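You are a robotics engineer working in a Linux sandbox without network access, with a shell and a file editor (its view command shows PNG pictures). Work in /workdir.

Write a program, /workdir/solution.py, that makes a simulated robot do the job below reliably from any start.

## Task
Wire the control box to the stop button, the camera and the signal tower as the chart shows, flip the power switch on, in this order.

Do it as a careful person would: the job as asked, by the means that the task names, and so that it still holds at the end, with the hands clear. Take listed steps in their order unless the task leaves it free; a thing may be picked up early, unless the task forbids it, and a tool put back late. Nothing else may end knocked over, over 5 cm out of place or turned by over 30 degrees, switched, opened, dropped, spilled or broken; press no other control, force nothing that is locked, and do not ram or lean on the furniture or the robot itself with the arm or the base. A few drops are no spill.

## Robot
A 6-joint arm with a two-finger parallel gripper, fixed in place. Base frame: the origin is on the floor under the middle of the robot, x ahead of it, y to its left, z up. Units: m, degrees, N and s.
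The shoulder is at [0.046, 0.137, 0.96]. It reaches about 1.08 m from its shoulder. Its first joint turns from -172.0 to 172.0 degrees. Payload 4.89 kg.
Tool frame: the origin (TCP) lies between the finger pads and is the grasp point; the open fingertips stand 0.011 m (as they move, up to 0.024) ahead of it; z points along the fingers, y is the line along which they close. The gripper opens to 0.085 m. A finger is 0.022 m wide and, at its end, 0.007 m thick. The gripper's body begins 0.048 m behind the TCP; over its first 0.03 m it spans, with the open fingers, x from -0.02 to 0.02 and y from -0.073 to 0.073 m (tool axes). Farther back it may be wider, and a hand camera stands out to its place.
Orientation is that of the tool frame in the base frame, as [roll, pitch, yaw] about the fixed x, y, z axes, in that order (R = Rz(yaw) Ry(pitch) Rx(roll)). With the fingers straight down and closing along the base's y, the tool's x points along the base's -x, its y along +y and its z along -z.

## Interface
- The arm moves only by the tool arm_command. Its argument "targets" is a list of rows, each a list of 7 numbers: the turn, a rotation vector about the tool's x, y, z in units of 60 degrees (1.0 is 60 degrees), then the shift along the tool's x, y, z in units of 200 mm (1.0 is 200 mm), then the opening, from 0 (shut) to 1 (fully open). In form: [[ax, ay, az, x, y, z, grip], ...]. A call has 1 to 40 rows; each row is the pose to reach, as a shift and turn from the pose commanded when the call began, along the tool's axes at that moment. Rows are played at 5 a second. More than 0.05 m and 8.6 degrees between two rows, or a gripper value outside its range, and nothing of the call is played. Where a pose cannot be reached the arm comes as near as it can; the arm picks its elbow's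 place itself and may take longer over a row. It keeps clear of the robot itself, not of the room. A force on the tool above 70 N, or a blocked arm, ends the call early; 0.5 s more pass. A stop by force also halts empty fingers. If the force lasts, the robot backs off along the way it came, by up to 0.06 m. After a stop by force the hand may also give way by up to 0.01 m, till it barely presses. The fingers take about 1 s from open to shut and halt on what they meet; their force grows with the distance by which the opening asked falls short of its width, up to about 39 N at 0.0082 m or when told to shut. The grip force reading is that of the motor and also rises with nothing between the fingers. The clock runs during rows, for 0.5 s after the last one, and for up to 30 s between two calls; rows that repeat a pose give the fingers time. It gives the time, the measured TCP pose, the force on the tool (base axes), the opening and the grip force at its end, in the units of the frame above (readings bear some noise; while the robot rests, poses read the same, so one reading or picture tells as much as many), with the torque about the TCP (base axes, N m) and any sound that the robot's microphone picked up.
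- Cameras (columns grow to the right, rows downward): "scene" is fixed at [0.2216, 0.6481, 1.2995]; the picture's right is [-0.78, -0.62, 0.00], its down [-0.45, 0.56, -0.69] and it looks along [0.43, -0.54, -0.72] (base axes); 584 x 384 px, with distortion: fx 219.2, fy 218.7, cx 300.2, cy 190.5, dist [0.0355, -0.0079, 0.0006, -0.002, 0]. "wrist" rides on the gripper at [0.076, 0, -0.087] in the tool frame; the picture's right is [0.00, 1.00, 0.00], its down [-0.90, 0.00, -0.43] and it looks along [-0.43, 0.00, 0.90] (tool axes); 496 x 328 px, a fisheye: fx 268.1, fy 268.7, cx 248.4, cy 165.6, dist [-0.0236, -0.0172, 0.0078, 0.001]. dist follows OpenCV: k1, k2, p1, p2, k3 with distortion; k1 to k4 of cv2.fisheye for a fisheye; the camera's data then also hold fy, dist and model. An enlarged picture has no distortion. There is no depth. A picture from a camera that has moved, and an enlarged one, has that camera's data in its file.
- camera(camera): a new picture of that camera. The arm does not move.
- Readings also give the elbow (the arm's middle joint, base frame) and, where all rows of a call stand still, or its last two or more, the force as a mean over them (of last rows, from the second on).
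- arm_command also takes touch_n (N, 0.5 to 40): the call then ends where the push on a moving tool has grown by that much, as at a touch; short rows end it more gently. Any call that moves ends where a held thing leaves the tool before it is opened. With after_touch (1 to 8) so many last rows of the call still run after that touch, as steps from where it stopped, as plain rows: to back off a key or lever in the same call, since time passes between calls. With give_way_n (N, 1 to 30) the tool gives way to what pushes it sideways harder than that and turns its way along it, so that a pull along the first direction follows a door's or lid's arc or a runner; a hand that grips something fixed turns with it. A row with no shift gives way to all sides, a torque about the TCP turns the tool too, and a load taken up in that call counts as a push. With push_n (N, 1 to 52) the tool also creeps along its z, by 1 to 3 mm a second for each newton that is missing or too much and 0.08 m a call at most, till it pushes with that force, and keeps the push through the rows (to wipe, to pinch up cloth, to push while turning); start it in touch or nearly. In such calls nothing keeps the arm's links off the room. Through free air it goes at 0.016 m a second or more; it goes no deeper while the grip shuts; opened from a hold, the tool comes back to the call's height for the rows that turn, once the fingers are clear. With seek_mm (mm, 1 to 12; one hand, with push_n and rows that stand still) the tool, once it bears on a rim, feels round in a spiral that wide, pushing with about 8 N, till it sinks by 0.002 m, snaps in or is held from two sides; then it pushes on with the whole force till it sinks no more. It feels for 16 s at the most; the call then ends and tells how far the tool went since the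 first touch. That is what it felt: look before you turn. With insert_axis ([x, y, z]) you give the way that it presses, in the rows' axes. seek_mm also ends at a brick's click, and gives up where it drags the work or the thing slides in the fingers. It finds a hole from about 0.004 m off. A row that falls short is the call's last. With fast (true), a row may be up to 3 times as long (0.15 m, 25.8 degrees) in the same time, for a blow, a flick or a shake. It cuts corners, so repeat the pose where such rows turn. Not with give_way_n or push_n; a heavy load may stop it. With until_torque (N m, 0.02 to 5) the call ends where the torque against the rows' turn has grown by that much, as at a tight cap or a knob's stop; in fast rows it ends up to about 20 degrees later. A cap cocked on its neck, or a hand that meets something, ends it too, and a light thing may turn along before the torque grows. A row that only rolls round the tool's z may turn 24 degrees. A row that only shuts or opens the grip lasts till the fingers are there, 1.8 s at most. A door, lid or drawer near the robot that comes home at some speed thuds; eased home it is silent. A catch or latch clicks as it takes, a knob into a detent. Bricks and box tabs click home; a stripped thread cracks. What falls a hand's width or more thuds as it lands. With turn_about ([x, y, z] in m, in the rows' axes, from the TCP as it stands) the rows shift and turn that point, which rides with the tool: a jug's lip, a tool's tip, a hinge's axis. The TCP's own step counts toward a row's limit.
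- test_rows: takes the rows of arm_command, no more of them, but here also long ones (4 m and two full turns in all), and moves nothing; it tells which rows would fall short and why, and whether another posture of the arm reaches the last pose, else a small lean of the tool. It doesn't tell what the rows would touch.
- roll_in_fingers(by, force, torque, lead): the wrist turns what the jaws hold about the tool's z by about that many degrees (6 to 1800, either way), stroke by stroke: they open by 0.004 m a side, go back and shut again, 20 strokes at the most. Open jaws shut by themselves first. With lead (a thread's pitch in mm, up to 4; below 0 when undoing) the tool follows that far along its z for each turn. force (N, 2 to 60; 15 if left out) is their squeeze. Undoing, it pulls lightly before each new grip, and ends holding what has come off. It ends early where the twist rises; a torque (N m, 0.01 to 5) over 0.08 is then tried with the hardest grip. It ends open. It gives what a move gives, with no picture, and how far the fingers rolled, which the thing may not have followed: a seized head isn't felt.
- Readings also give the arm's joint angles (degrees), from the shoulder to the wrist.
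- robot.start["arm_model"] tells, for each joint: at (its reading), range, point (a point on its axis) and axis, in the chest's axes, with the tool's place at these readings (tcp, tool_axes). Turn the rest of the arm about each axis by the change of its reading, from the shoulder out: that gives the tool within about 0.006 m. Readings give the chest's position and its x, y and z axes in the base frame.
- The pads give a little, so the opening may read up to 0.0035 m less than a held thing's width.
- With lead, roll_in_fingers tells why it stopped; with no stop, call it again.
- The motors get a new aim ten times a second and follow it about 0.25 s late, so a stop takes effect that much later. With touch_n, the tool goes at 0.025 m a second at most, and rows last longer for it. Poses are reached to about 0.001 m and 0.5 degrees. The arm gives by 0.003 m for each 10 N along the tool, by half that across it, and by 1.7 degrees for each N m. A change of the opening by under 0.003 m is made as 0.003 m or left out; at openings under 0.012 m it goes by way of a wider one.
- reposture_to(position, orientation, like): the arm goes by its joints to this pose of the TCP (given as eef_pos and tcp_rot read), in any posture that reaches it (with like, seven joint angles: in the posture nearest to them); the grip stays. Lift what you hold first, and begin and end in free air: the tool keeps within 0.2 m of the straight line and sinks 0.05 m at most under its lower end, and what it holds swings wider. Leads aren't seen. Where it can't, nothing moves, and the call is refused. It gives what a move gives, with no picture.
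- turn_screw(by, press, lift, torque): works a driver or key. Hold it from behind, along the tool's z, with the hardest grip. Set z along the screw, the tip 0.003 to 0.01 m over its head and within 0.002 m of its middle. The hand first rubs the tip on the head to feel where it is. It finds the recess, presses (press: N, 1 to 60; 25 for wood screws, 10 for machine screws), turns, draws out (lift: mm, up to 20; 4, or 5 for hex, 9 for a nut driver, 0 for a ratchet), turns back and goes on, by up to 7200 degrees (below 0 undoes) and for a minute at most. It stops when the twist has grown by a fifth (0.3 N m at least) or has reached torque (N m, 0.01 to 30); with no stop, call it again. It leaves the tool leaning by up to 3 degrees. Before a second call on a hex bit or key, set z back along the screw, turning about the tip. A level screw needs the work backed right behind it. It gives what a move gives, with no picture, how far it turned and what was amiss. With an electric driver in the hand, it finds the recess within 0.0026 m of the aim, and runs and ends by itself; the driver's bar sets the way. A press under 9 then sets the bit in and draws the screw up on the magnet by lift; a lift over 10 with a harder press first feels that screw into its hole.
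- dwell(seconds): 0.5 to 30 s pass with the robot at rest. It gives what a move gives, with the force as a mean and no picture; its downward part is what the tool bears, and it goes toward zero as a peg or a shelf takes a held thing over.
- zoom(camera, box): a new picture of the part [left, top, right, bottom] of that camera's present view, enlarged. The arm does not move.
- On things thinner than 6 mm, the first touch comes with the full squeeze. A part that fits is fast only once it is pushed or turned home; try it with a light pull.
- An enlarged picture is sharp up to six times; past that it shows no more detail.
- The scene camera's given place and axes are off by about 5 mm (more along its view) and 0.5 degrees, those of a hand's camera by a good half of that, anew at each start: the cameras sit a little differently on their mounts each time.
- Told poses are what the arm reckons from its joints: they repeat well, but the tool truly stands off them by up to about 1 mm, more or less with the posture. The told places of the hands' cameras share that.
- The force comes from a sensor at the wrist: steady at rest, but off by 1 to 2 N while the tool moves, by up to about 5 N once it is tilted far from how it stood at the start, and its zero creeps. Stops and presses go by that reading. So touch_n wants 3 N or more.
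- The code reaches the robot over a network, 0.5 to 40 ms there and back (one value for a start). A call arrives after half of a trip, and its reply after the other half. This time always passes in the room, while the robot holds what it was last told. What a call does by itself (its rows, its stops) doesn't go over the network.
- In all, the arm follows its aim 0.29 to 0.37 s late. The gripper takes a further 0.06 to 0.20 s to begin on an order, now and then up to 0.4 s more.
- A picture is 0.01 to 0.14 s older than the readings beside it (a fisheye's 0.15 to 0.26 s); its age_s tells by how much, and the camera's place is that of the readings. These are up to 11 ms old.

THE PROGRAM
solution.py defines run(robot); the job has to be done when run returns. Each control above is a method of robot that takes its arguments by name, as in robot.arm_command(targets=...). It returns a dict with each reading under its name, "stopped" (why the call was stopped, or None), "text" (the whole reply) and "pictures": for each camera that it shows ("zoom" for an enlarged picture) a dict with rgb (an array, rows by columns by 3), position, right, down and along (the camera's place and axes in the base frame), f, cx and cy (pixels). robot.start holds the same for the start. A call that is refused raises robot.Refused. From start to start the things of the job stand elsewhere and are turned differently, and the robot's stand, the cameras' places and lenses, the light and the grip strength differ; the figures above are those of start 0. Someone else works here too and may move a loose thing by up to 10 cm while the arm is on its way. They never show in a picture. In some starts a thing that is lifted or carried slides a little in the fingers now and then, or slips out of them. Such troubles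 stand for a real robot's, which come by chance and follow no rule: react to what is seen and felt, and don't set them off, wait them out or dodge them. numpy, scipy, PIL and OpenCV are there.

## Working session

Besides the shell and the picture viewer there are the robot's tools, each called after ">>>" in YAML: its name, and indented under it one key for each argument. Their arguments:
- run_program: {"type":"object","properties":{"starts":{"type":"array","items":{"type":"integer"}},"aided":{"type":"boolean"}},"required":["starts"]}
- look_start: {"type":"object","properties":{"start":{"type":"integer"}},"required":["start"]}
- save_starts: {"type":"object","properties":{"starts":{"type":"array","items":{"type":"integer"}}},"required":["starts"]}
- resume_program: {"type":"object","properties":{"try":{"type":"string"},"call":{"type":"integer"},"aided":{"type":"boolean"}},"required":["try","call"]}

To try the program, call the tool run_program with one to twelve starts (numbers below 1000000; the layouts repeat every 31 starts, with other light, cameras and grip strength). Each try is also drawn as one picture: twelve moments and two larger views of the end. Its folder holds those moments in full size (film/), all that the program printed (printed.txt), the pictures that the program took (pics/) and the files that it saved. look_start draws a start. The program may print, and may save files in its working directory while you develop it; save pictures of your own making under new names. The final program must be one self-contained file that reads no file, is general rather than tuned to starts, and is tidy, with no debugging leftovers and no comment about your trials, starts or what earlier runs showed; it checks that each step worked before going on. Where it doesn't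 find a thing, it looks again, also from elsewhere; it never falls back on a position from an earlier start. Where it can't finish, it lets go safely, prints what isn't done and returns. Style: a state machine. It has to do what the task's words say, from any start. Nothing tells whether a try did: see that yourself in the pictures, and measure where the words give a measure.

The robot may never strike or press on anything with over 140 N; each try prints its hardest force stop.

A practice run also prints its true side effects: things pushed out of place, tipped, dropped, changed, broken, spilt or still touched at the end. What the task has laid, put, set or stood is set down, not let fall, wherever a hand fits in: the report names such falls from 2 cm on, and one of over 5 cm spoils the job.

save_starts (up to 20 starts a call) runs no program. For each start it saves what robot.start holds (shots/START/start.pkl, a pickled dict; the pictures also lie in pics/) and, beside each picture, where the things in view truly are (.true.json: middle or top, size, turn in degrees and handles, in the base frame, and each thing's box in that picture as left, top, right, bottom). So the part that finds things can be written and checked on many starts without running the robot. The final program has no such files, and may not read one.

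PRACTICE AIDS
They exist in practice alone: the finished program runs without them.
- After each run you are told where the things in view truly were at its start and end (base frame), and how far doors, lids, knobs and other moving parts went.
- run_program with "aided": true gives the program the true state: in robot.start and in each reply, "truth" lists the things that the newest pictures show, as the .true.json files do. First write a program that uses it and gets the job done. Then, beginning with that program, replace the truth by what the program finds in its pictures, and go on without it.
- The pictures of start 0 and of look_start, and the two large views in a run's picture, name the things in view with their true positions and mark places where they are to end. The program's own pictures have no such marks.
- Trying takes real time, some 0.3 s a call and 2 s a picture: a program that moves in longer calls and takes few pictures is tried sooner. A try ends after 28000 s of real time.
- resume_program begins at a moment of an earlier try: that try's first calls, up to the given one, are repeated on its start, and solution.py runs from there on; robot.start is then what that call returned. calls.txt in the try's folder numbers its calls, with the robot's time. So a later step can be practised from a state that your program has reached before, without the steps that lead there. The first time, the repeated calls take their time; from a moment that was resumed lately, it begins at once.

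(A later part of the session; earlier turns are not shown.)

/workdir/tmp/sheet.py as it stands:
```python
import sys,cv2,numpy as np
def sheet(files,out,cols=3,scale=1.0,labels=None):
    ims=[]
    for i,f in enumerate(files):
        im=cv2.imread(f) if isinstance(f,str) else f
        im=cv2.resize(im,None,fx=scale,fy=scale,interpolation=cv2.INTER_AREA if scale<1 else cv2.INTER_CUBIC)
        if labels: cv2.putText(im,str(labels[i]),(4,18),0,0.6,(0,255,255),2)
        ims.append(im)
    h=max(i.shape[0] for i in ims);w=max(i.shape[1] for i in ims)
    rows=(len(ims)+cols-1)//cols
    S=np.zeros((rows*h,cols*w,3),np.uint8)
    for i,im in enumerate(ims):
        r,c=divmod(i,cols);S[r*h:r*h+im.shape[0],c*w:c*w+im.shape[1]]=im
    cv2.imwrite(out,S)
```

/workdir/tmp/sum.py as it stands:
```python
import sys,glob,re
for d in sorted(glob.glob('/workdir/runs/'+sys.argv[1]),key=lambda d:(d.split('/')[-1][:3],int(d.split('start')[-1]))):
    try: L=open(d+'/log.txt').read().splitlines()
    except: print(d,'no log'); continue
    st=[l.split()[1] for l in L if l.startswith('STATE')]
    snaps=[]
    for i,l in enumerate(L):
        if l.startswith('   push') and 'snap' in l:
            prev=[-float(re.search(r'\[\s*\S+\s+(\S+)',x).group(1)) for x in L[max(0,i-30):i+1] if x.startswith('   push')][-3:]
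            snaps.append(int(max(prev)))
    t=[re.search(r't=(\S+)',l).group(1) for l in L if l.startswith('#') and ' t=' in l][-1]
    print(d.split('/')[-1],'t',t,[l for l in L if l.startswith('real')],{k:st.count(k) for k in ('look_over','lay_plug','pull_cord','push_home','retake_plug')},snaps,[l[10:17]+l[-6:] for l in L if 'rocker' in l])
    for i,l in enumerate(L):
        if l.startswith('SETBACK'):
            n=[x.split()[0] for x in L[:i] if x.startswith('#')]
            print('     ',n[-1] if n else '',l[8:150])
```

>>> run_program:
  starts: [28,30,29,25,5,15,27,19,24,9]
  aided: true

```text
start 28: the program ran to its end; ended at 507 s after 271 calls; force stops 0; side effects: none; picture: runs/017_start28/film.png
truly, at the start (base frame, m): red lead middle [0.298, 0.613, 0.743]; red plug middle [0.12, 0.602, 0.748], turned 93.0 degrees; red plug middle [0.475, 0.624, 0.748], turned -87.0 degrees; blue lead middle [0.485, 0.551, 0.743]; blue plug middle [0.284, 0.508, 0.746], turned 103.0 degrees; blue plug middle [0.681, 0.601, 0.746], turned -78.0 degrees; yellow lead middle [0.529, 0.56, 0.744]; yellow plug middle [0.298, 0.585, 0.747], turned 83.0 degrees; yellow plug middle [0.759, 0.531, 0.747], turned -95.0 degrees; power switch middle [0.445, 0.732, 0.816], turned to -10.0 degrees (shut -10.0, open 10.0)
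truly, at the end (base frame, m): red lead middle [0.254, 0.588, 0.762]; red plug middle [0.18, 0.679, 0.78], turned 0.0 degrees; red plug middle [0.305, 0.679, 0.78], turned 0.0 degrees; blue lead middle [0.505, 0.58, 0.759]; blue plug middle [0.405, 0.681, 0.78], turned 0.0 degrees; blue plug middle [0.585, 0.681, 0.78], turned 0.0 degrees; yellow lead middle [0.588, 0.572, 0.758]; yellow plug middle [0.455, 0.679, 0.78], turned 0.0 degrees; yellow plug middle [0.71, 0.679, 0.78], turned 0.0 degrees; power switch middle [0.445, 0.732, 0.816], turned to 10.0 degrees (shut -10.0, open 10.0); wiring chart middle [0.437, 0.963, 0.873], turned 5.0 degrees
truly, parts that move: power switch turns from -10 (shut) to 10 (open) degrees: -10 at the start, -10 to 10 on the way, 10 at the end
carry_to_socket: FAULT drop
carry_to_socket: FAULT drop
All three leads are wired and the power is on.

start 30: the program ran to its end; ended at 427 s after 234 calls; force stops 0; side effects: none; picture: runs/017_start30/film.png
truly, at the start (base frame, m): red lead middle [0.363, 0.588, 0.743]; red plug middle [0.185, 0.582, 0.748], turned 92.0 degrees; red plug middle [0.541, 0.593, 0.748], turned -88.0 degrees; blue lead middle [0.493, 0.499, 0.743]; blue plug middle [0.289, 0.487, 0.746], turned 93.0 degrees; blue plug middle [0.697, 0.509, 0.746], turned -87.0 degrees; yellow lead middle [0.47, 0.391, 0.743]; yellow plug middle [0.237, 0.393, 0.747], turned 89.0 degrees; yellow plug middle [0.702, 0.382, 0.747], turned -91.0 degrees; power switch middle [0.395, 0.682, 0.816], turned to -10.0 degrees (shut -10.0, open 10.0)
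truly, at the end (base frame, m): red lead middle [0.203, 0.538, 0.762]; red plug middle [0.13, 0.629, 0.78], turned 0.0 degrees; red plug middle [0.255, 0.63, 0.78], turned 0.0 degrees; blue lead middle [0.455, 0.53, 0.76]; blue plug middle [0.355, 0.631, 0.78], turned 0.0 degrees; blue plug middle [0.535, 0.631, 0.78], turned 0.0 degrees; yellow lead middle [0.539, 0.522, 0.758]; yellow plug middle [0.405, 0.629, 0.78], turned 0.0 degrees; yellow plug middle [0.66, 0.629, 0.781], turned -1.0 degrees; power switch middle [0.395, 0.682, 0.816], turned to 10.0 degrees (shut -10.0, open 10.0); wiring chart middle [0.365, 0.88, 0.873], turned 12.0 degrees
truly, parts that move: power switch turns from -10 (shut) to 10 (open) degrees: -10 at the start, -10 to 10 on the way, 10 at the end
pull_cord: the lead has caught on something
carry_to_socket: FAULT drop
push_home: FAULT half
All three leads are wired and the power is on.

start 29: the program ran to its end; ended at 624 s after 353 calls; force stops 0; side effects: none; picture: runs/017_start29/film.png
truly, at the start (base frame, m): red lead middle [0.429, 0.615, 0.743]; red plug middle [0.253, 0.595, 0.748], turned 96.0 degrees; red plug middle [0.606, 0.634, 0.748], turned -84.0 degrees; blue lead middle [0.492, 0.649, 0.743]; blue plug middle [0.287, 0.643, 0.746], turned 92.0 degrees; blue plug middle [0.696, 0.654, 0.746], turned -88.0 degrees; yellow lead middle [0.633, 0.503, 0.743]; yellow plug middle [0.4, 0.515, 0.747], turned 86.0 degrees; yellow plug middle [0.865, 0.484, 0.747], turned -94.0 degrees; power switch middle [0.495, 0.733, 0.816], turned to -10.0 degrees (shut -10.0, open 10.0)
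truly, at the end (base frame, m): red lead middle [0.304, 0.588, 0.762]; red plug middle [0.23, 0.68, 0.78], turned 0.0 degrees; red plug middle [0.355, 0.68, 0.78], turned 0.0 degrees; blue lead middle [0.554, 0.58, 0.759]; blue plug middle [0.455, 0.681, 0.78], turned 0.0 degrees; blue plug middle [0.635, 0.681, 0.78], turned 0.0 degrees; yellow lead middle [0.639, 0.572, 0.757]; yellow plug middle [0.505, 0.68, 0.78], turned 0.0 degrees; yellow plug middle [0.76, 0.68, 0.78], turned -1.0 degrees; power switch middle [0.495, 0.733, 0.816], turned to 10.0 degrees (shut -10.0, open 10.0); wiring chart middle [0.577, 0.923, 0.873], turned 5.0 degrees
truly, parts that move: power switch turns from -10 (shut) to 10 (open) degrees: -10 at the start, -10 to 10 on the way, 10 at the end
pull_cord: the fingers came down on something
pull_cord: the fingers came down on something
lay_plug: FAULT drop
carry_to_socket: FAULT drop
carry_to_socket: FAULT drop
carry_to_socket: FAULT drop
carry_to_socket: FAULT drop
push_home: FAULT half
All three leads are wired and the power is on.

start 25: the program ran to its end; ended at 484 s after 270 calls; force stops 0; side effects: none; picture: runs/017_start25/film.png
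truly, at the start (base frame, m): red lead middle [0.867, -0.131, 0.743]; red plug middle [1.004, -0.018, 0.748], turned -51.0 degrees; red plug middle [0.729, -0.244, 0.748], turned 129.0 degrees; blue lead middle [0.626, -0.281, 0.743]; blue plug middle [0.716, -0.097, 0.746], turned -26.0 degrees; blue plug middle [0.536, -0.465, 0.746], turned 154.0 degrees; yellow lead middle [0.544, -0.244, 0.743]; yellow plug middle [0.676, -0.052, 0.747], turned -35.0 degrees; yellow plug middle [0.407, -0.432, 0.747], turned 145.0 degrees; power switch middle [0.804, -0.302, 0.816], turned to -10.0 degrees (shut -10.0, open 10.0)
truly, at the end (base frame, m): red lead middle [0.84, -0.061, 0.765]; red plug middle [0.954, -0.078, 0.78], turned -133.0 degrees; red plug middle [0.866, -0.166, 0.78], turned -135.0 degrees; blue lead middle [0.654, -0.238, 0.759]; blue plug middle [0.797, -0.238, 0.78], turned -135.0 degrees; blue plug middle [0.669, -0.365, 0.78], turned -135.0 degrees; yellow lead middle [0.59, -0.29, 0.757]; yellow plug middle [0.76, -0.272, 0.78], turned -135.0 degrees; yellow plug middle [0.58, -0.452, 0.78], turned -135.0 degrees; power switch middle [0.804, -0.302, 0.816], turned to 10.0 degrees (shut -10.0, open 10.0); wiring chart middle [0.892, -0.483, 0.873], turned -140.0 degrees
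truly, parts that move: power switch turns from -10 (shut) to 10 (open) degrees: -10 at the start, -10 to 10 on the way, 10 at the end
push_home: FAULT half
carry_to_socket: FAULT drop
carry_to_socket: FAULT drop
carry_to_socket: FAULT drop
All three leads are wired and the power is on.

start 5: the program ran to its end; ended at 597 s after 328 calls; force stops 0; side effects: none; picture: runs/017_start5/film.png
truly, at the start (base frame, m): red lead middle [0.663, 0.189, 0.743]; red plug middle [0.522, 0.297, 0.748], turned 52.0 degrees; red plug middle [0.801, 0.079, 0.748], turned -132.0 degrees; blue lead middle [0.717, 0.065, 0.744]; blue plug middle [0.624, 0.248, 0.749], turned 23.0 degrees; blue plug middle [0.818, -0.111, 0.746], turned -153.0 degrees; yellow lead middle [0.66, 0.103, 0.744]; yellow plug middle [0.457, 0.218, 0.747], turned 61.0 degrees; yellow plug middle [0.866, -0.003, 0.747], turned -117.0 degrees; power switch middle [0.797, 0.168, 0.816], turned to -10.0 degrees (shut -10.0, open 10.0)
truly, at the end (base frame, m): red lead middle [0.562, 0.201, 0.761]; red plug middle [0.573, 0.318, 0.78], turned -45.0 degrees; red plug middle [0.661, 0.229, 0.78], turned -46.0 degrees; blue lead middle [0.732, 0.018, 0.759]; blue plug middle [0.733, 0.16, 0.78], turned -45.0 degrees; blue plug middle [0.86, 0.033, 0.78], turned -45.0 degrees; yellow lead middle [0.786, -0.046, 0.758]; yellow plug middle [0.767, 0.123, 0.78], turned -45.0 degrees; yellow plug middle [0.947, -0.057, 0.78], turned -45.0 degrees; power switch middle [0.797, 0.168, 0.816], turned to 10.0 degrees (shut -10.0, open 10.0); wiring chart middle [0.972, 0.24, 0.873], turned -39.0 degrees
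truly, parts that move: power switch turns from -10 (shut) to 10 (open) degrees: -10 at the start, -10 to 10 on the way, 10 at the end
lay_plug: FAULT drop
lay_plug: FAULT drop
lay_plug: FAULT drop
pull_cord: the lead has caught on something
lay_plug: FAULT drop
carry_to_socket: FAULT drop
All three leads are wired and the power is on.

start 15: the program ran to its end; ended at 634 s after 347 calls; force stops 0; side effects: none; picture: runs/017_start15/film.png
truly, at the start (base frame, m): red lead middle [0.453, 0.623, 0.743]; red plug middle [0.275, 0.622, 0.748], turned 90.0 degrees; red plug middle [0.631, 0.622, 0.748], turned -90.0 degrees; blue lead middle [0.552, 0.534, 0.743]; blue plug middle [0.349, 0.557, 0.746], turned 84.0 degrees; blue plug middle [0.756, 0.511, 0.746], turned -97.0 degrees; yellow lead middle [0.622, 0.584, 0.744]; yellow plug middle [0.401, 0.512, 0.747], turned 107.0 degrees; yellow plug middle [0.846, 0.648, 0.747], turned -73.0 degrees; power switch middle [0.495, 0.733, 0.816], turned to -10.0 degrees (shut -10.0, open 10.0)
truly, at the end (base frame, m): red lead middle [0.302, 0.588, 0.762]; red plug middle [0.23, 0.68, 0.78], turned 0.0 degrees; red plug middle [0.355, 0.68, 0.78], turned 0.0 degrees; blue lead middle [0.556, 0.581, 0.76]; blue plug middle [0.455, 0.681, 0.78], turned 0.0 degrees; blue plug middle [0.635, 0.681, 0.78], turned 0.0 degrees; yellow lead middle [0.639, 0.572, 0.758]; yellow plug middle [0.505, 0.68, 0.78], turned 0.0 degrees; yellow plug middle [0.76, 0.679, 0.781], turned -1.0 degrees; power switch middle [0.495, 0.733, 0.816], turned to 10.0 degrees (shut -10.0, open 10.0); wiring chart middle [0.548, 0.934, 0.873], turned 4.0 degrees
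truly, parts that move: power switch turns from -10 (shut) to 10 (open) degrees: -10 at the start, -10 to 10 on the way, 10 at the end
lay_plug: FAULT drop
lay_plug: FAULT drop
carry_to_socket: FAULT drop
aim: the red plug has shifted too far in the fingers
carry_to_socket: FAULT drop
pull_cord: a pose was out of reach
pull_cord: a pose was out of reach
pull_cord: a pose was out of reach
carry_to_socket: FAULT drop
push_home: FAULT half
All three leads are wired and the power is on.

start 27: the program ran to its end; ended at 589 s after 315 calls; force stops 0; side effects: none; picture: runs/017_start27/film.png
truly, at the start (base frame, m): red lead middle [0.529, 0.614, 0.744]; red plug middle [0.362, 0.56, 0.748], turned 115.0 degrees; red plug middle [0.704, 0.648, 0.747], turned -82.0 degrees; blue lead middle [0.391, 0.579, 0.743]; blue plug middle [0.192, 0.626, 0.746], turned 77.0 degrees; blue plug middle [0.59, 0.531, 0.746], turned -103.0 degrees; yellow lead middle [0.457, 0.557, 0.744]; yellow plug middle [0.231, 0.503, 0.747], turned 102.0 degrees; yellow plug middle [0.685, 0.602, 0.747], turned -77.0 degrees; power switch middle [0.495, 0.733, 0.816], turned to -10.0 degrees (shut -10.0, open 10.0)
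truly, at the end (base frame, m): red lead middle [0.303, 0.588, 0.763]; red plug middle [0.23, 0.68, 0.78], turned 0.0 degrees; red plug middle [0.355, 0.679, 0.781], turned -1.0 degrees; blue lead middle [0.555, 0.58, 0.759]; blue plug middle [0.455, 0.681, 0.78], turned 0.0 degrees; blue plug middle [0.635, 0.681, 0.78], turned 0.0 degrees; yellow lead middle [0.638, 0.573, 0.759]; yellow plug middle [0.505, 0.68, 0.78], turned 0.0 degrees; yellow plug middle [0.76, 0.68, 0.78], turned 0.0 degrees; power switch middle [0.495, 0.733, 0.816], turned to 10.0 degrees (shut -10.0, open 10.0); wiring chart middle [0.505, 0.942, 0.873], turned -5.0 degrees
truly, parts that move: power switch turns from -10 (shut) to 10 (open) degrees: -10 at the start, -10 to 10 on the way, 10 at the end
lay_plug: FAULT drop
lay_plug: FAULT drop
lay_plug: FAULT drop
lay_plug: FAULT drop
lay_plug: FAULT drop
push_home: FAULT half
All three leads are wired and the power is on.

start 19: the program ran to its end; ended at 632 s after 342 calls; force stops 0; side effects: none; picture: runs/017_start19/film.png
truly, at the start (base frame, m): red lead middle [0.416, 0.502, 0.745]; red plug middle [0.244, 0.459, 0.747], turned 95.0 degrees; red plug middle [0.568, 0.589, 0.748], turned -55.0 degrees; blue lead middle [0.455, 0.526, 0.743]; blue plug middle [0.254, 0.526, 0.746], turned 97.0 degrees; blue plug middle [0.657, 0.512, 0.746], turned -90.0 degrees; yellow lead middle [0.502, 0.559, 0.743]; yellow plug middle [0.271, 0.579, 0.747], turned 84.0 degrees; yellow plug middle [0.733, 0.532, 0.747], turned -96.0 degrees
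truly, at the end (base frame, m): red lead middle [0.303, 0.539, 0.76]; red plug middle [0.23, 0.63, 0.78], turned 0.0 degrees; red plug middle [0.355, 0.63, 0.78], turned 0.0 degrees; blue lead middle [0.555, 0.53, 0.759]; blue plug middle [0.455, 0.631, 0.78], turned 0.0 degrees; blue plug middle [0.635, 0.631, 0.78], turned 0.0 degrees; yellow lead middle [0.64, 0.523, 0.758]; yellow plug middle [0.505, 0.63, 0.78], turned 0.0 degrees; yellow plug middle [0.76, 0.63, 0.78], turned 0.0 degrees; power switch middle [0.495, 0.682, 0.816], turned to 10.0 degrees (shut -10.0, open 10.0); wiring chart middle [0.398, 0.875, 0.873], turned 11.0 degrees
truly, parts that move: power switch turns from -10 (shut) to 10 (open) degrees: -10 at the start, -10 to 10 on the way, 10 at the end
lay_plug: FAULT drop
push_home: FAULT half
carry_to_socket: FAULT drop
take_plug: the fingers came down on something
take_plug: the fingers came down on something
lay_plug: FAULT drop
carry_to_socket: FAULT drop
carry_to_socket: FAULT drop
All three leads are wired and the power is on.

start 24: the program ran to its end; ended at 538 s after 306 calls; force stops 0; side effects: none; picture: runs/017_start24/film.png
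truly, at the start (base frame, m): red lead middle [0.729, 0.429, 0.743]; red plug middle [0.733, 0.251, 0.748], turned -179.0 degrees; blue lead middle [0.759, 0.161, 0.743]; blue plug middle [0.744, 0.365, 0.746], turned 4.0 degrees; blue plug middle [0.773, -0.043, 0.746], turned -176.0 degrees; yellow lead middle [0.678, 0.133, 0.743]; yellow plug middle [0.678, 0.365, 0.747], turned -1.0 degrees; yellow plug middle [0.671, -0.1, 0.747], turned 179.0 degrees; power switch middle [0.832, 0.305, 0.816], turned to -10.0 degrees (shut -10.0, open 10.0)
truly, at the end (base frame, m): red lead middle [0.688, 0.496, 0.762]; red plug middle [0.78, 0.57, 0.78], turned -90.0 degrees; red plug middle [0.779, 0.445, 0.781], turned -91.0 degrees; blue lead middle [0.68, 0.246, 0.759]; blue plug middle [0.781, 0.345, 0.78], turned -90.0 degrees; blue plug middle [0.781, 0.165, 0.78], turned -90.0 degrees; yellow lead middle [0.672, 0.161, 0.758]; yellow plug middle [0.78, 0.295, 0.78], turned -89.0 degrees; yellow plug middle [0.78, 0.04, 0.78], turned -90.0 degrees; power switch middle [0.832, 0.305, 0.816], turned to 10.0 degrees (shut -10.0, open 10.0); wiring chart middle [1.053, 0.275, 0.873], turned -97.0 degrees
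truly, parts that move: power switch turns from -10 (shut) to 10 (open) degrees: -10 at the start, -10 to 10 on the way, 10 at the end
carry_to_socket: FAULT drop
carry_to_socket: FAULT drop
carry_to_socket: FAULT drop
carry_to_socket: FAULT drop
push_home: FAULT half
All three leads are wired and the power is on.

start 9: the program ran to its end; ended at 597 s after 328 calls; force stops 0; side effects: none; picture: runs/017_start9/film.png
truly, at the start (base frame, m): red lead middle [0.296, 0.667, 0.745]; red plug middle [0.118, 0.679, 0.747], turned 85.0 degrees; red plug middle [0.475, 0.664, 0.748], turned -90.0 degrees; blue lead middle [0.468, 0.634, 0.743]; blue plug middle [0.274, 0.698, 0.746], turned 72.0 degrees; blue plug middle [0.663, 0.569, 0.746], turned -108.0 degrees; yellow lead middle [0.34, 0.607, 0.743]; yellow plug middle [0.11, 0.574, 0.747], turned 97.0 degrees; yellow plug middle [0.571, 0.635, 0.748], turned -83.0 degrees; power switch middle [0.395, 0.783, 0.816], turned to -10.0 degrees (shut -10.0, open 10.0)
truly, at the end (base frame, m): red lead middle [0.204, 0.639, 0.762]; red plug middle [0.13, 0.73, 0.78], turned 0.0 degrees; red plug middle [0.255, 0.729, 0.781], turned 1.0 degrees; blue lead middle [0.455, 0.63, 0.759]; blue plug middle [0.355, 0.731, 0.78], turned 0.0 degrees; blue plug middle [0.535, 0.731, 0.78], turned 0.0 degrees; yellow lead middle [0.539, 0.622, 0.758]; yellow plug middle [0.405, 0.73, 0.78], turned 0.0 degrees; yellow plug middle [0.66, 0.73, 0.78], turned -1.0 degrees; power switch middle [0.395, 0.783, 0.816], turned to 10.0 degrees (shut -10.0, open 10.0); wiring chart middle [0.329, 0.985, 0.873], turned -3.0 degrees
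truly, parts that move: power switch turns from -10 (shut) to 10 (open) degrees: -10 at the start, -10 to 10 on the way, 10 at the end
lay_plug: FAULT drop
take_plug: the fingers came down on something
lay_plug: FAULT drop
lay_plug: FAULT drop
lay_plug: FAULT drop
push_home: FAULT half
retake_plug: the red plug is not in the fingers
retake_plug: the red plug is not in the fingers
choose: a red plug is not in sight
choose: a red plug is not in sight
lay_plug: FAULT drop
All three leads are wired and the power is on.
```

```bash
cd /workdir; python3 tmp/sum.py '017_*' | grep -v "FAULT drop" | cut -c1-200; grep -h "FAULT" runs/017_*/log.txt | grep -v SETB | awk '{print $2,$3}' | sort | uniq -c; grep -h "FAULT aim" runs/017_*/log.txt
```

```text
017_start5 t 596.6 ['real 804 pics 58'] {'look_over': 17, 'lay_plug': 6, 'pull_cord': 3, 'push_home': 7, 'retake_plug': 0} [18, 19, 9, 9, 23, 14] ['-0.00407 True']
      #132 pull_cord the lead has caught on something
017_start9 t 596.7 ['real 765 pics 63'] {'look_over': 17, 'lay_plug': 6, 'pull_cord': 0, 'push_home': 8, 'retake_plug': 2} [18, 14, 19, 13, 17, 15] ['-0.00345 True']
      #42 take_plug the fingers came down on something
      #108 push_home FAULT half
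      #115 retake_plug the red plug is not in the fingers
      #122 retake_plug the red plug is not in the fingers
      #128 choose a red plug is not in sight
      #131 choose a red plug is not in sight
017_start15 t 633.7 ['real 842 pics 63'] {'look_over': 18, 'lay_plug': 3, 'pull_cord': 4, 'push_home': 8, 'retake_plug': 1} [20, 20, 17, 16, 15, 17] ['-0.00398 True']
      #91 aim the red plug has shifted too far in the fingers
      #163 pull_cord a pose was out of reach
      #167 pull_cord a pose was out of reach
      #171 pull_cord a pose was out of reach
      #240 push_home FAULT half
017_start19 t 631.8 ['real 859 pics 63'] {'look_over': 17, 'lay_plug': 5, 'pull_cord': 0, 'push_home': 8, 'retake_plug': 1} [18, 14, 10, 18, 8, 15] ['-0.00378 True']
      #78 push_home FAULT half
      #166 take_plug the fingers came down on something
      #175 take_plug the fingers came down on something
017_start24 t 538.0 ['real 713 pics 57'] {'look_over': 14, 'lay_plug': 2, 'pull_cord': 1, 'push_home': 8, 'retake_plug': 1} [15, 17, 17, 18, 18, 21] ['-0.00396 True']
      #214 push_home FAULT half
017_start25 t 484.3 ['real 627 pics 51'] {'look_over': 12, 'lay_plug': 1, 'pull_cord': 1, 'push_home': 7, 'retake_plug': 1} [17, 16, 15, 17, 9, 19] ['-0.00367 True']
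      #47 push_home FAULT half
017_start27 t 588.6 ['real 797 pics 59'] {'look_over': 15, 'lay_plug': 7, 'pull_cord': 0, 'push_home': 8, 'retake_plug': 0} [16, 14, 10, 19, 18, 22] ['-0.00363 True']
      #264 push_home FAULT half
017_start28 t 507.3 ['real 677 pics 51'] {'look_over': 12, 'lay_plug': 3, 'pull_cord': 0, 'push_home': 7, 'retake_plug': 0} [17, 19, 16, 11, 17, 17] ['-0.00383 True']
017_start29 t 623.6 ['real 861 pics 63'] {'look_over': 19, 'lay_plug': 3, 'pull_cord': 4, 'push_home': 8, 'retake_plug': 0} [16, 18, 11, 19, 17, 15] ['-0.00357 True']
      #27 pull_cord the fingers came down on something
      #35 pull_cord the fingers came down on something
      #251 push_home FAULT half
017_start30 t 426.7 ['real 555 pics 46'] {'look_over': 9, 'lay_plug': 0, 'pull_cord': 1, 'push_home': 8, 'retake_plug': 1} [16, 18, 12, 10, 19, 17] ['-0.00378 True']
      #30 pull_cord the lead has caught on something
      #68 push_home FAULT half
      1 aim blue
      7 aim red
      1 aim yellow
     23 drop blue
      8 drop red
      9 drop yellow
      3 half blue
      4 half red
      1 half yellow
   FAULT aim red [0.     0.     0.0045]
   FAULT aim red [-0.0045 -0.     -0.    ]
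   FAULT aim blue [0.     0.     0.0045]
   FAULT aim yellow [0.0045 0.     0.    ]
   FAULT aim red [-0.0045 -0.     -0.    ]
   FAULT aim red [0.0045 0.     0.    ]
   FAULT aim red [-0.0045 -0.     -0.    ]
   FAULT aim red [0.0045 0.     0.    ]
   FAULT aim red [-0.     -0.     -0.0045]
```

```bash
cd /workdir && grep -A62 "FAULT half" runs/017_start9/log.txt | grep -v "plug?" | head -60 | cut -c1-210
```

```text
   FAULT half red 0.006
#106 t=204.6 rows=4 p=[0.1298, 0.7057, 0.7996] r=[-179.9, 19.2, -90.0] F=[-0.4, 0.5, -1.1] w=0.0147 j7=-17.7 el=100.7   
#107 t=206.7 rows=7 p=[0.1297, 0.7132, 0.8001] r=[-180.0, 18.6, -89.9] F=[-0.81, -9.52, 0.46] w=0.0147 j7=-17.5 el=98.9   
#108 t=209.0 rows=4 p=[0.1298, 0.7131, 0.8002] r=[-180.0, 18.6, -89.9] F=[-0.74, 0.17, -1.45] w=0.0295 j7=-17.5 el=98.9   
SETBACK push_home FAULT half
STATE recover
#109 t=210.9 rows=4 p=[0.1298, 0.7131, 0.8002] r=[-180.0, 18.6, -89.9] F=[-0.78, 0.33, -1.44] w=0.0395 j7=-17.5 el=98.9   
STATE inspect_socket
#110 t=212.2 rows=3 p=[0.13, 0.7161, 0.8601] r=[-179.9, 18.7, -89.9] F=[-0.9, 1.2, -1.8] w=0.0395 j7=-17.4 el=97.0   
#111 t=213.7 rows=4 p=[0.1296, 0.6993, 0.8601] r=[-180.0, 19.9, -90.0] F=[-0.38, 1.13, -1.6] w=0.0295 j7=-17.9 el=101.0   
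#112 zoom
   fit red 0.8 [-262.1  -32.9   40. ] 91.7 moved [-14.5  -3.   -0.1] TRUE-est [ 8.4 -2.  -9.3] dh=13.3 tilt=112 pitch=-0.1
STATE retake_plug
#113 t=215.3 rows=3 p=[0.1325, 0.6942, 0.8282] r=[179.9, 19.9, -90.0] F=[0.1, 1.0, -1.2] w=0.0295 j7=-18.3 el=102.7   
#114 t=217.4 rows=7 p=[0.132, 0.7046, 0.8004] r=[-180.0, 19.9, -90.0] F=[-0.6, 0.7, -0.8] w=0.0295 j7=-17.9 el=101.3   
#115 t=219.3 rows=4 p=[0.132, 0.7045, 0.8004] r=[-180.0, 19.9, -90.0] F=[-0.67, 0.57, -0.67] w=0.0 j7=-17.9 el=101.3   
SETBACK retake_plug the red plug is not in the fingers
STATE recover
#116 t=221.0 rows=4 p=[0.132, 0.7045, 0.8004] r=[-180.0, 19.9, -90.0] F=[-0.67, 0.55, -0.64] w=0.01 j7=-17.9 el=101.3   
STATE inspect_socket
#117 t=222.1 rows=2 p=[0.1321, 0.7048, 0.8302] r=[-180.0, 19.9, -90.0] F=[-0.7, 0.9, -1.3] w=0.01 j7=-17.9 el=100.8   
#118 t=223.6 rows=4 p=[0.1294, 0.6996, 0.8602] r=[-180.0, 19.9, -90.0] F=[-0.97, 0.76, -1.48] w=0.03 j7=-17.9 el=100.9   
#119 zoom
   fit red 0.8 [-262.   -32.9   40. ] 91.7 moved [-14.5  -3.1  -0.1] TRUE-est [ 8.4 -1.9 -9.3] dh=13.3 tilt=112 pitch=-0.1
STATE retake_plug
#120 t=225.1 rows=3 p=[0.1327, 0.6947, 0.8282] r=[-180.0, 19.9, -90.0] F=[-0.5, 1.1, -0.4] w=0.03 j7=-18.3 el=102.7   
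#121 t=227.2 rows=7 p=[0.1329, 0.7049, 0.7998] r=[-180.0, 19.9, -90.0] F=[-0.4, 1.2, -1.0] w=0.03 j7=-18.0 el=101.2   
#122 t=229.3 rows=4 p=[0.1329, 0.7049, 0.7998] r=[-180.0, 19.9, -90.0] F=[-0.4, 1.08, -0.94] w=0.0 j7=-18.0 el=101.2   
SETBACK retake_plug the red plug is not in the fingers
STATE recover
#123 t=231.0 rows=4 p=[0.1329, 0.7049, 0.7998] r=[-180.0, 19.9, -90.0] F=[-0.37, 1.09, -0.9] w=0.01 j7=-18.0 el=101.2   
STATE inspect_socket
#124 t=232.1 rows=2 p=[0.1328, 0.7049, 0.8302] r=[-180.0, 19.9, -90.0] F=[-0.6, 1.3, -1.1] w=0.01 j7=-18.0 el=100.7   
#125 t=233.6 rows=4 p=[0.1296, 0.6992, 0.8602] r=[-180.0, 19.9, -90.0] F=[-0.84, 0.75, -1.04] w=0.03 j7=-17.9 el=100.9   
#126 zoom
   fit red 0.55 [-264.2  -24.    40.1] 89.9 moved [-5.6 -1.  -0. ] TRUE-est [-0.4 -3.7 -9.4] dh=15.1 tilt=112 pitch=0.3
STATE look_over
#127 t=236.9 rows=12 p=[0.4144, 0.6319, 1.0265] r=[179.8, -5.4, -89.8] F=[0.04, 0.01, -0.84] w=0.0853 j7=-38.9 el=60.2   
#128 camera
   map [] {'red': [(24, -83, 19)], 'blue': [(-81, -59, 150), (308, -163, -10)], 'yellow': [(-83, -171, 170), (386, -233, -10)]}
STATE choose
SETBACK choose a red plug is not in sight
STATE recover
#129 t=239.9 rows=4 p=[0.4143, 0.6319, 1.0265] r=[179.8, -5.4, -89.8] F=[-0.01, 0.44, -1.05] w=0.0853 j7=-38.9 el=60.2   
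STATE look_over
#130 t=241.8 rows=6 p=[0.3447, 0.5957, 1.0691] r=[180.0, -3.1, -89.8] F=[-0.09, 0.1, -0.76] w=0.0853 j7=-36.7 el=71.9   
#131 camera
   map [] {'red': [(26, -83, 19)], 'blue': [(-81, -59, 150), (310, -163, -10)], 'yellow': [(-81, -171, 170), (386, -233, -10)]}
STATE choose
SETBACK choose a red plug is not in sight
STATE recover
#132 t=244.7 rows=4 p=[0.3447, 0.5957, 1.0691] r=[-179.9, -3.1, -89.8] F=[0.07, 0.24, -0.75] w=0.0853 j7=-36.7 el=71.9   
STATE look_over
#133 t=246.8 rows=7 p=[0.4948, 0.5807, 1.0437] r=[-179.8, -0.2, -89.8] F=[-0.17, 0.42, -1.11] w=0.0853 j7=-47.6 el=63.7   
#134 camera
```

```bash
cd /workdir && awk '/^#134 /,/^#175 /' runs/017_start9/log.txt | grep -E "STATE|map|fit|SETB|FAULT" | cut -c1-200; python3 - <<'E'
import sys;sys.path[:0]=['tmp']
from sheet import sheet
import glob,cv2
d='runs/017_start9/'
f=[d+'fit112.jpg',d+'fit126.jpg']+[x for x in sorted(glob.glob(d+'map*.jpg')) if 125<int(x[-7:-4])<180][::1]
ims=[cv2.imread(x) for x in f]
ims=[cv2.resize(i,None,fx=0.6,fy=0.6) if i.shape[0]==496 else i[:300,:500] for i in ims]
sheet(ims[:6],'tmp/a.png',3,0.9)
E
```

```text
   map [] {'red': [(24, -83, 19)], 'blue': [(-85, -57, 150), (308, -163, -10)], 'yellow': [(-85, -169, 170), (382, -233, -10)]}
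STATE choose
STATE plan_grasp
STATE hover_over_plug
   fit red 0.97 [ 23.5 -83.3   7.7] 21.6 moved [-0.2  0.9  0.3] TRUE-est [ 0.1 -0.3  0. ] dh=0.4 tilt=90 pitch=0.7
STATE take_plug
STATE lay_plug
STATE look_over
   map [] {'red': [(-321, -45, 130), (-15, -131, 19)], 'blue': [(-81, -59, 150), (310, -163, -10)], 'yellow': [(-83, -171, 170), (386, -233, -10)]}
STATE choose
STATE plan_grasp
STATE hover_over_plug
   fit red 0.97 [-315.8  -49.9    7.9] 131.6 moved [-7.  -2.3  0.5] TRUE-est [-0.6 -1.1 -0.2] dh=-0.6 tilt=90 pitch=1.4
STATE take_plug
STATE carry_to_socket
STATE aim
   fit red 0.99 [-266.5  -57.2   39.9] 90.1 moved [-0.1  0.9 -0. ] TRUE-est [ 0.9 -1.1 -1.1] dh=-1.1 tilt=88 pitch=-1.6
STATE push_home
STATE let_go_of_plug
STATE inspect_socket
   fit red 0.99 [-265.6  -18.2   40.1] 90.0 moved [ 0.2  0.5 -0. ] TRUE-est [ 0.8 -1.2 -0.4] dh=-0.0 tilt=90 pitch=0.2
STATE look_over
   map ['OUT'] {'red': [(-9, -131, 19)], 'blue': [(-81, -59, 150), (310, -163, -10)], 'yellow': [(-81, -171, 170), (386, -233, -10)]}
STATE choose
STATE plan_grasp
STATE hover_over_plug
   fit red 0.97 [  -7.7 -130.1    7.7] 24.0 moved [2.8 1.  0.3] TRUE-est [-1.6  0.2  1.1] dh=2.0 tilt=86 pitch=-1.1
STATE take_plug
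```

View /workdir/tmp/a.png

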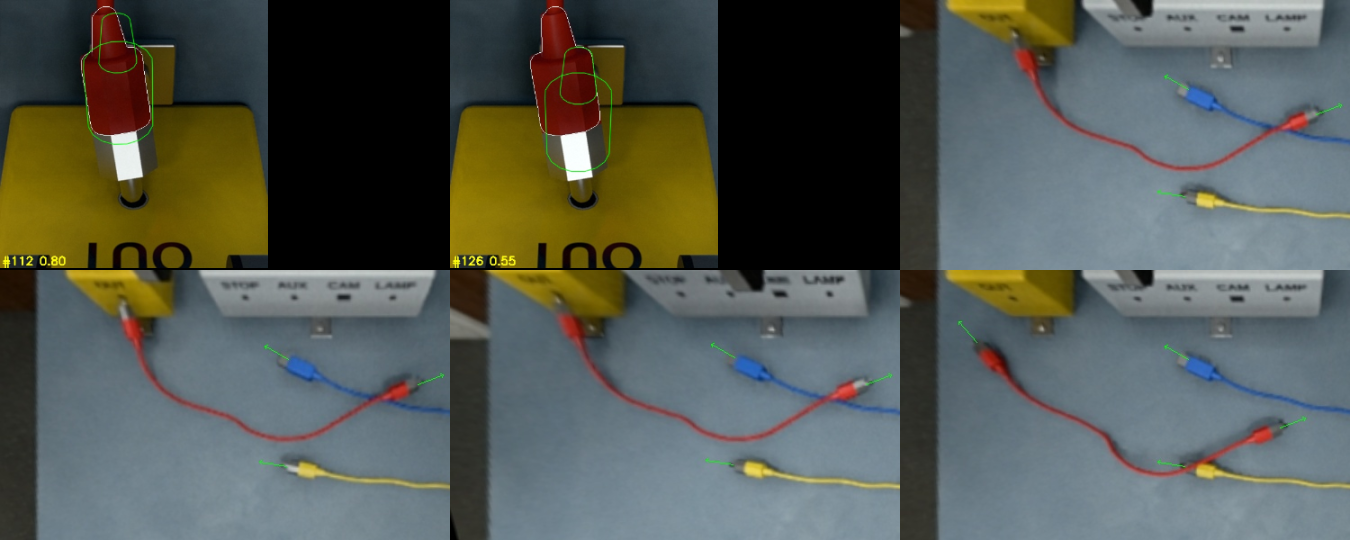

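```bash
cd /workdir && awk '/^#160 /,/^#183 /' runs/017_start15/log.txt | grep -v "plug?" | cut -c1-330 | head -24; echo; awk '/^#22 /,/^#31 /' runs/017_start30/log.txt | grep -v "plug?" | cut -c1-200; echo;  awk '/^#124 /,/^#133 /' runs/017_start5/log.txt | grep -v "plug?" | cut -c1-200; echo; awk '/^#22 /,/^#46 /' runs/017_start29/log.txt | grep -E "tug|short|w=0.00"| cut -c1-200; python3 - <<'E'
import sys;sys.path[:0]=['tmp']
from sheet import sheet
import glob,cv2
def m(d,n): return [x for x in sorted(glob.glob(f'runs/017_start{d}/map*.jpg')) if int(x[-7:-4])<=n][-1]
sheet([m(15,162),m(15,190),m(30,25),m(30,40),m(5,126),m(5,140),m(29,25),m(29,32),m(29,50)],'tmp/a.png',3,0.55)
E
```

```text
#160 zoom
   fit red 0.98 [-140.3  -17.4   40. ] 89.7 moved [1.2 0.3 0. ] TRUE-est [ 0.3 -0.3  0.9] dh=0.3 tilt=89 pitch=-0.0
STATE look_over
#161 t=293.0 rows=10 p=[0.515, 0.5812, 1.0248] r=[179.7, -5.4, -89.8] F=[0.79, -0.57, -0.5] w=0.0848 j7=-47.3 el=57.4   
#162 camera
   map ['OUT', 'STOP'] {'red': [], 'blue': [(-79, -143, 170), (324, -159, 0)], 'yellow': [(-93, -183, -160), (358, -45, 9)]}
STATE choose
STATE plan_grasp
STATE pull_cord
   tug yellow [ 0.272 -0.072  0.026] [ 0.151 -0.142  0.026]
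#163 t=296.9 rows=15 p=[0.7574, 0.6196, 0.9312] r=[-180.0, 7.7, -154.3] F=[1.2, 0.8, -0.3] w=0.016 j7=7.8 el=3.3   ['out of reach, approached as far as the arm can: row 10 (row 10: joint 3 at its end (1 is at the shoulder); short by 0.01']
SETBACK pull_cord a pose was out of reach
STATE recover
#164 t=298.6 rows=4 p=[0.7571, 0.6206, 0.9312] r=[-180.0, 7.8, -154.3] F=[1.27, 0.42, -0.37] w=0.026 j7=7.9 el=2.4   
STATE look_over
#165 t=301.8 rows=12 p=[0.515, 0.5817, 1.0248] r=[179.9, -5.4, -90.0] F=[0.63, -0.52, -0.51] w=0.0848 j7=-47.0 el=57.5   
#166 camera
   map ['OUT', 'STOP'] {'red': [], 'blue': [(-79, -143, 170), (326, -159, 0)], 'yellow': [(-91, -183, -160), (358, -45, 9)]}
STATE choose
STATE plan_grasp
STATE pull_cord
   tug yellow [ 0.272 -0.072  0.026] [ 0.151 -0.142  0.026]
#167 t=305.8 rows=15 p=[0.7582, 0.6199, 0.9328] r=[-180.0, 8.0, -154.2] F=[1.2, 1.2, 0.1] w=0.0163 j7=7.8 el=2.5   ['out of reach, approached as far as the arm can: row 10 (row 10: joint 3 at its end (1 is at the shoulder); short by 0.01']
SETBACK pull_cord a pose was out of reach

#22 t=36.2 rows=2 p=[0.3247, 0.544, 0.8254] r=[179.9, 0.1, -90.1] F=[-0.7, 0.2, -0.2] w=0.0149 j7=-38.7 el=104.4   
   survey Frame(origin=array([0.39535207, 0.64405605, 0.73983273]), yaw=np.float64(-0.05051836735776451)) [-2.6 -0.7  2.4 -3.7  0.3 -0.7] 30
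   map [] {'red': [(-211, -61, 180), (146, -49, 0)], 'blue': [(-99, -157, 180), (302, -135, 0)], 'yellow': [(-157, -251, 180), (312, -265, -10)]}
STATE choose
STATE plan_grasp
STATE pull_cord
   tug red [-0.165 -0.062  0.024] [-0.115 -0.149  0.024]
#23 t=39.0 rows=1 p=[0.3245, 0.544, 0.8301] r=[179.9, 0.1, -90.1] F=[-1.0, 0.0, 0.0] w=0.0149 j7=-38.7 el=104.2   
#24 t=42.7 rows=15 p=[0.2293, 0.5821, 0.824] r=[179.8, 0.2, -0.2] F=[-0.24, 0.05, 0.54] w=0.0149 j7=-118.8 el=104.0   
#25 t=43.8 rows=2 p=[0.2292, 0.5823, 0.7942] r=[179.7, 0.2, -0.2] F=[-0.2, -0.2, -0.1] w=0.0149 j7=-118.8 el=104.9   
#26 t=45.1 rows=2 p=[0.2293, 0.5822, 0.7762] r=[179.7, 0.2, -0.2] F=[-0.4, -0.3, 0.0] w=0.0149 j7=-118.8 el=105.3   
#27 t=47.5 rows=8 p=[0.2295, 0.5823, 0.7641] r=[179.8, 0.2, -0.2] F=[-0.6, 0.5, 0.9] w=0.0149 j7=-118.8 el=105.6  stopped in row 8: the force on the tool changed by as much as was asked; the commanded
   short -0.1
#28 t=48.3 rows=1 p=[0.2295, 0.5823, 0.7641] r=[179.8, 0.2, -0.2] F=[-0.6, 0.2, 0.6] w=0.0149 j7=-118.8 el=105.6   
#29 t=50.4 rows=4 p=[0.2293, 0.5822, 0.7649] r=[179.8, 0.2, -0.2] F=[-0.74, 0.34, 0.88] w=0.0032 j7=-118.8 el=105.5   
#30 t=56.7 rows=8 p=[0.2792, 0.4953, 0.7771] r=[179.8, 0.2, -0.2] F=[0.2, 0.2, 1.4] w=0.0032 j7=-128.0 el=116.6  stopped in row 8: the force on the tool changed by as much as was asked; the commanded 
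SETBACK pull_cord the lead has caught on something
STATE recover
#31 t=58.6 rows=4 p=[0.2792, 0.4952, 0.7772] r=[179.8, 0.2, -0.2] F=[-0.17, -0.31, 0.9] w=0.0132 j7=-128.0 el=116.6   

#124 t=245.7 rows=12 p=[0.7048, 0.0462, 1.026] r=[-179.9, -5.3, -135.0] F=[-0.73, -0.06, 0.67] w=0.0851 j7=-51.2 el=78.7   
#125 camera
   map ['OUT'] {'red': [(16, -27, 19)], 'blue': [(-75, -99, 130), (274, -153, 29)], 'yellow': [(-69, -189, 170), (394, -243, 0)]}
STATE choose
STATE plan_grasp
STATE pull_cord
   tug red [-0.048 -0.054  0.026] [-0.083 -0.115  0.026]
#126 t=250.2 rows=12 p=[0.6978, 0.1364, 0.8257] r=[-179.9, 8.0, 165.5] F=[0.21, -0.73, -0.59] w=0.0156 j7=15.4 el=101.5   
#127 t=251.2 rows=2 p=[0.6977, 0.1363, 0.7959] r=[-179.9, 8.0, 165.5] F=[-0.1, -0.1, -0.2] w=0.0156 j7=15.4 el=102.4   
#128 t=252.5 rows=2 p=[0.6978, 0.1365, 0.7779] r=[-179.9, 8.0, 165.5] F=[0.6, -0.3, 0.7] w=0.0156 j7=15.4 el=102.7   
#129 t=255.0 rows=8 p=[0.6978, 0.1365, 0.7657] r=[-179.9, 7.9, 165.5] F=[-0.4, 0.0, -0.8] w=0.0156 j7=15.4 el=102.9  stopped in row 8: the force on the tool changed by as much as was asked; the comman
   short 0.0
#130 t=255.8 rows=1 p=[0.6978, 0.1365, 0.7657] r=[-179.9, 8.0, 165.5] F=[-0.6, -0.1, -0.5] w=0.0156 j7=15.4 el=102.9   
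#131 t=257.8 rows=4 p=[0.6978, 0.1364, 0.7657] r=[-179.9, 8.0, 165.6] F=[-0.42, 0.09, -0.71] w=0.0028 j7=15.4 el=102.9   
#132 t=262.8 rows=7 p=[0.6301, 0.1181, 0.7764] r=[-179.9, 8.0, 165.6] F=[-0.6, -0.7, 1.2] w=0.0028 j7=13.6 el=115.1  stopped in row 7: the force on the tool changed by as much as was asked; the comman
SETBACK pull_cord the lead has caught on something
STATE recover
#133 t=264.4 rows=4 p=[0.63, 0.1181, 0.7766] r=[-179.9, 8.0, 165.6] F=[-0.2, -1.21, 0.88] w=0.0129 j7=13.6 el=115.1   

   tug blue [ 0.073 -0.057  0.024] [ 0.003 -0.178  0.024]
   short 4.9
   tug blue [ 0.073 -0.058  0.024] [ 0.023 -0.144  0.024]
   short 4.6
   tug blue [ 0.093 -0.052  0.024] [ 0.058 -0.113  0.024]
   short -0.1
#45 t=82.0 rows=4 p=[0.5858, 0.644, 0.7653] r=[-179.9, 0.0, -165.5] F=[0.22, -0.17, 0.76] w=0.0029 j7=27.0 el=55.6   
#46 t=87.0 rows=7 p=[0.5517, 0.5824, 0.7684] r=[-179.8, -0.1, -165.5] F=[-0.3, 0.2, 0.3] w=0.0029 j7=25.2 el=74.0   
```

View /workdir/tmp/a.png

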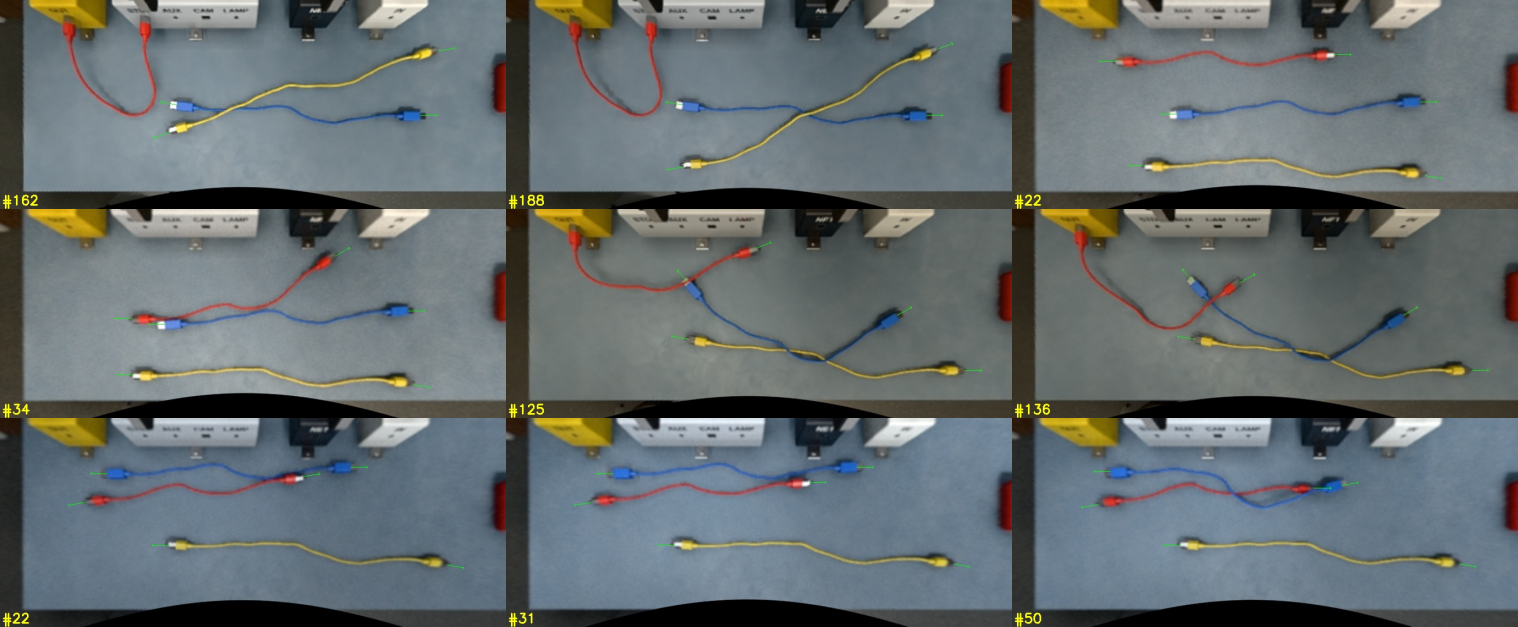

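```bash
cd /workdir && for x in "19 166" "19 175" "9 42"; do set -- $x; grep -B9 "^#$2 " runs/017_start$1/log.txt | grep -E "fit|^#" | tail -5 | cut -c1-150; grep -A1 "^#$2 " runs/017_start$1/log.txt | cut -c1-150; done; grep -A60 "^#175 " runs/017_start19/log.txt | grep -E "fit|short" | head -3; python3 - <<'E'
import sys;sys.path[:0]=['tmp']
from sheet import sheet
import glob,cv2
def m(d,n,k='fit'): return [x for x in sorted(glob.glob(f'runs/017_start{d}/{k}*.jpg')) if int(x[-7:-4])<=n][-1]
ims=[cv2.resize(cv2.imread(m(*a)),None,fx=0.7,fy=0.7) for a in ((19,166),(19,175),(9,42))]
ims+=[cv2.imread(m(19,166,'map'))[:347,200:547],cv2.imread(m(19,175,'map'))[:347,200:547],cv2.imread(m(9,42,'map'))[:347,400:747]]
sheet(ims,'tmp/a.png',3,1)
E
```

```text
#163 zoom
   fit yellow 0.94 [-49.9 -97.3   7.8] 157.9 moved [-2.5  0.5  0.4] TRUE-est [-0.9 -1.2  0. ] dh=-1.0 tilt=90 pitch=0.7
#164 t=313.9 rows=2 p=[0.451, 0.5456, 0.7967] r=[-180.0, 20.0, -22.0] F=[0.0, -0.2, 0.7] w=0.0228 j7=-123.0 el=87.6   
#165 t=315.3 rows=2 p=[0.451, 0.5457, 0.7789] r=[-180.0, 20.0, -22.0] F=[-0.1, 0.6, 0.7] w=0.0228 j7=-123.0 el=88.1   
#166 t=317.1 rows=8 p=[0.4512, 0.546, 0.7723] r=[179.9, 20.0, -22.0] F=[0.2, 0.3, 1.3] w=0.0228 j7=-123.0 el=88.1  stopped in row 7: the force on the 
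#166 t=317.1 rows=8 p=[0.4512, 0.546, 0.7723] r=[179.9, 20.0, -22.0] F=[0.2, 0.3, 1.3] w=0.0228 j7=-123.0 el=88.1  stopped in row 7: the force on the 
   short 5.5
#172 zoom
   fit yellow 0.96 [-49.6 -96.7   8. ] 157.7 moved [-1.8  2.2  0.6] TRUE-est [-0.8 -0.6 -0.2] dh=-0.7 tilt=90 pitch=1.7
#173 t=328.9 rows=2 p=[0.4509, 0.5458, 0.7966] r=[-179.9, 20.0, -22.2] F=[0.2, 0.6, 0.3] w=0.0296 j7=-122.7 el=87.8   
#174 t=330.3 rows=2 p=[0.4506, 0.5461, 0.7787] r=[-179.9, 20.0, -22.3] F=[-0.1, 0.3, 0.7] w=0.0296 j7=-122.6 el=88.3   
#175 t=332.1 rows=8 p=[0.4508, 0.5461, 0.7719] r=[180.0, 20.0, -22.3] F=[-0.2, 0.4, 1.5] w=0.0296 j7=-122.6 el=88.3  stopped in row 7: the force on th
#175 t=332.1 rows=8 p=[0.4508, 0.5461, 0.7719] r=[180.0, 20.0, -22.3] F=[-0.2, 0.4, 1.5] w=0.0296 j7=-122.6 el=88.3  stopped in row 7: the force on th
   short 5.1
#39 zoom
   fit yellow 0.94 [ 258.8 -136.7    7.8] 12.2 moved [-6.8  2.6  0.4] TRUE-est [-0.5 -1.3  0.9] dh=-1.2 tilt=88 pitch=0.2
#40 t=74.6 rows=2 p=[0.6462, 0.6067, 0.7967] r=[-180.0, 20.0, -167.9] F=[0.1, -0.5, -0.3] w=0.0295 j7=25.9 el=69.9   
#41 t=76.0 rows=2 p=[0.6464, 0.6063, 0.7791] r=[-180.0, 20.0, -167.9] F=[0.1, -0.1, 0.3] w=0.0295 j7=25.9 el=70.0   
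#42 t=77.9 rows=8 p=[0.6461, 0.6067, 0.772] r=[-180.0, 20.0, -167.9] F=[-0.1, 0.0, 0.7] w=0.0295 j7=25.9 el=70.0  stopped in row 7: the force on the t
#42 t=77.9 rows=8 p=[0.6461, 0.6067, 0.772] r=[-180.0, 20.0, -167.9] F=[-0.1, 0.0, 0.7] w=0.0295 j7=25.9 el=70.0  stopped in row 7: the force on the t
   short 5.1
   short 5.1
   fit yellow 0.96 [-49.5 -96.8   8.1] 157.7 moved [-1.8  2.2  0.7] TRUE-est [-0.7 -0.6 -0.3] dh=-0.8 tilt=90 pitch=2.2
   short -0.8
```

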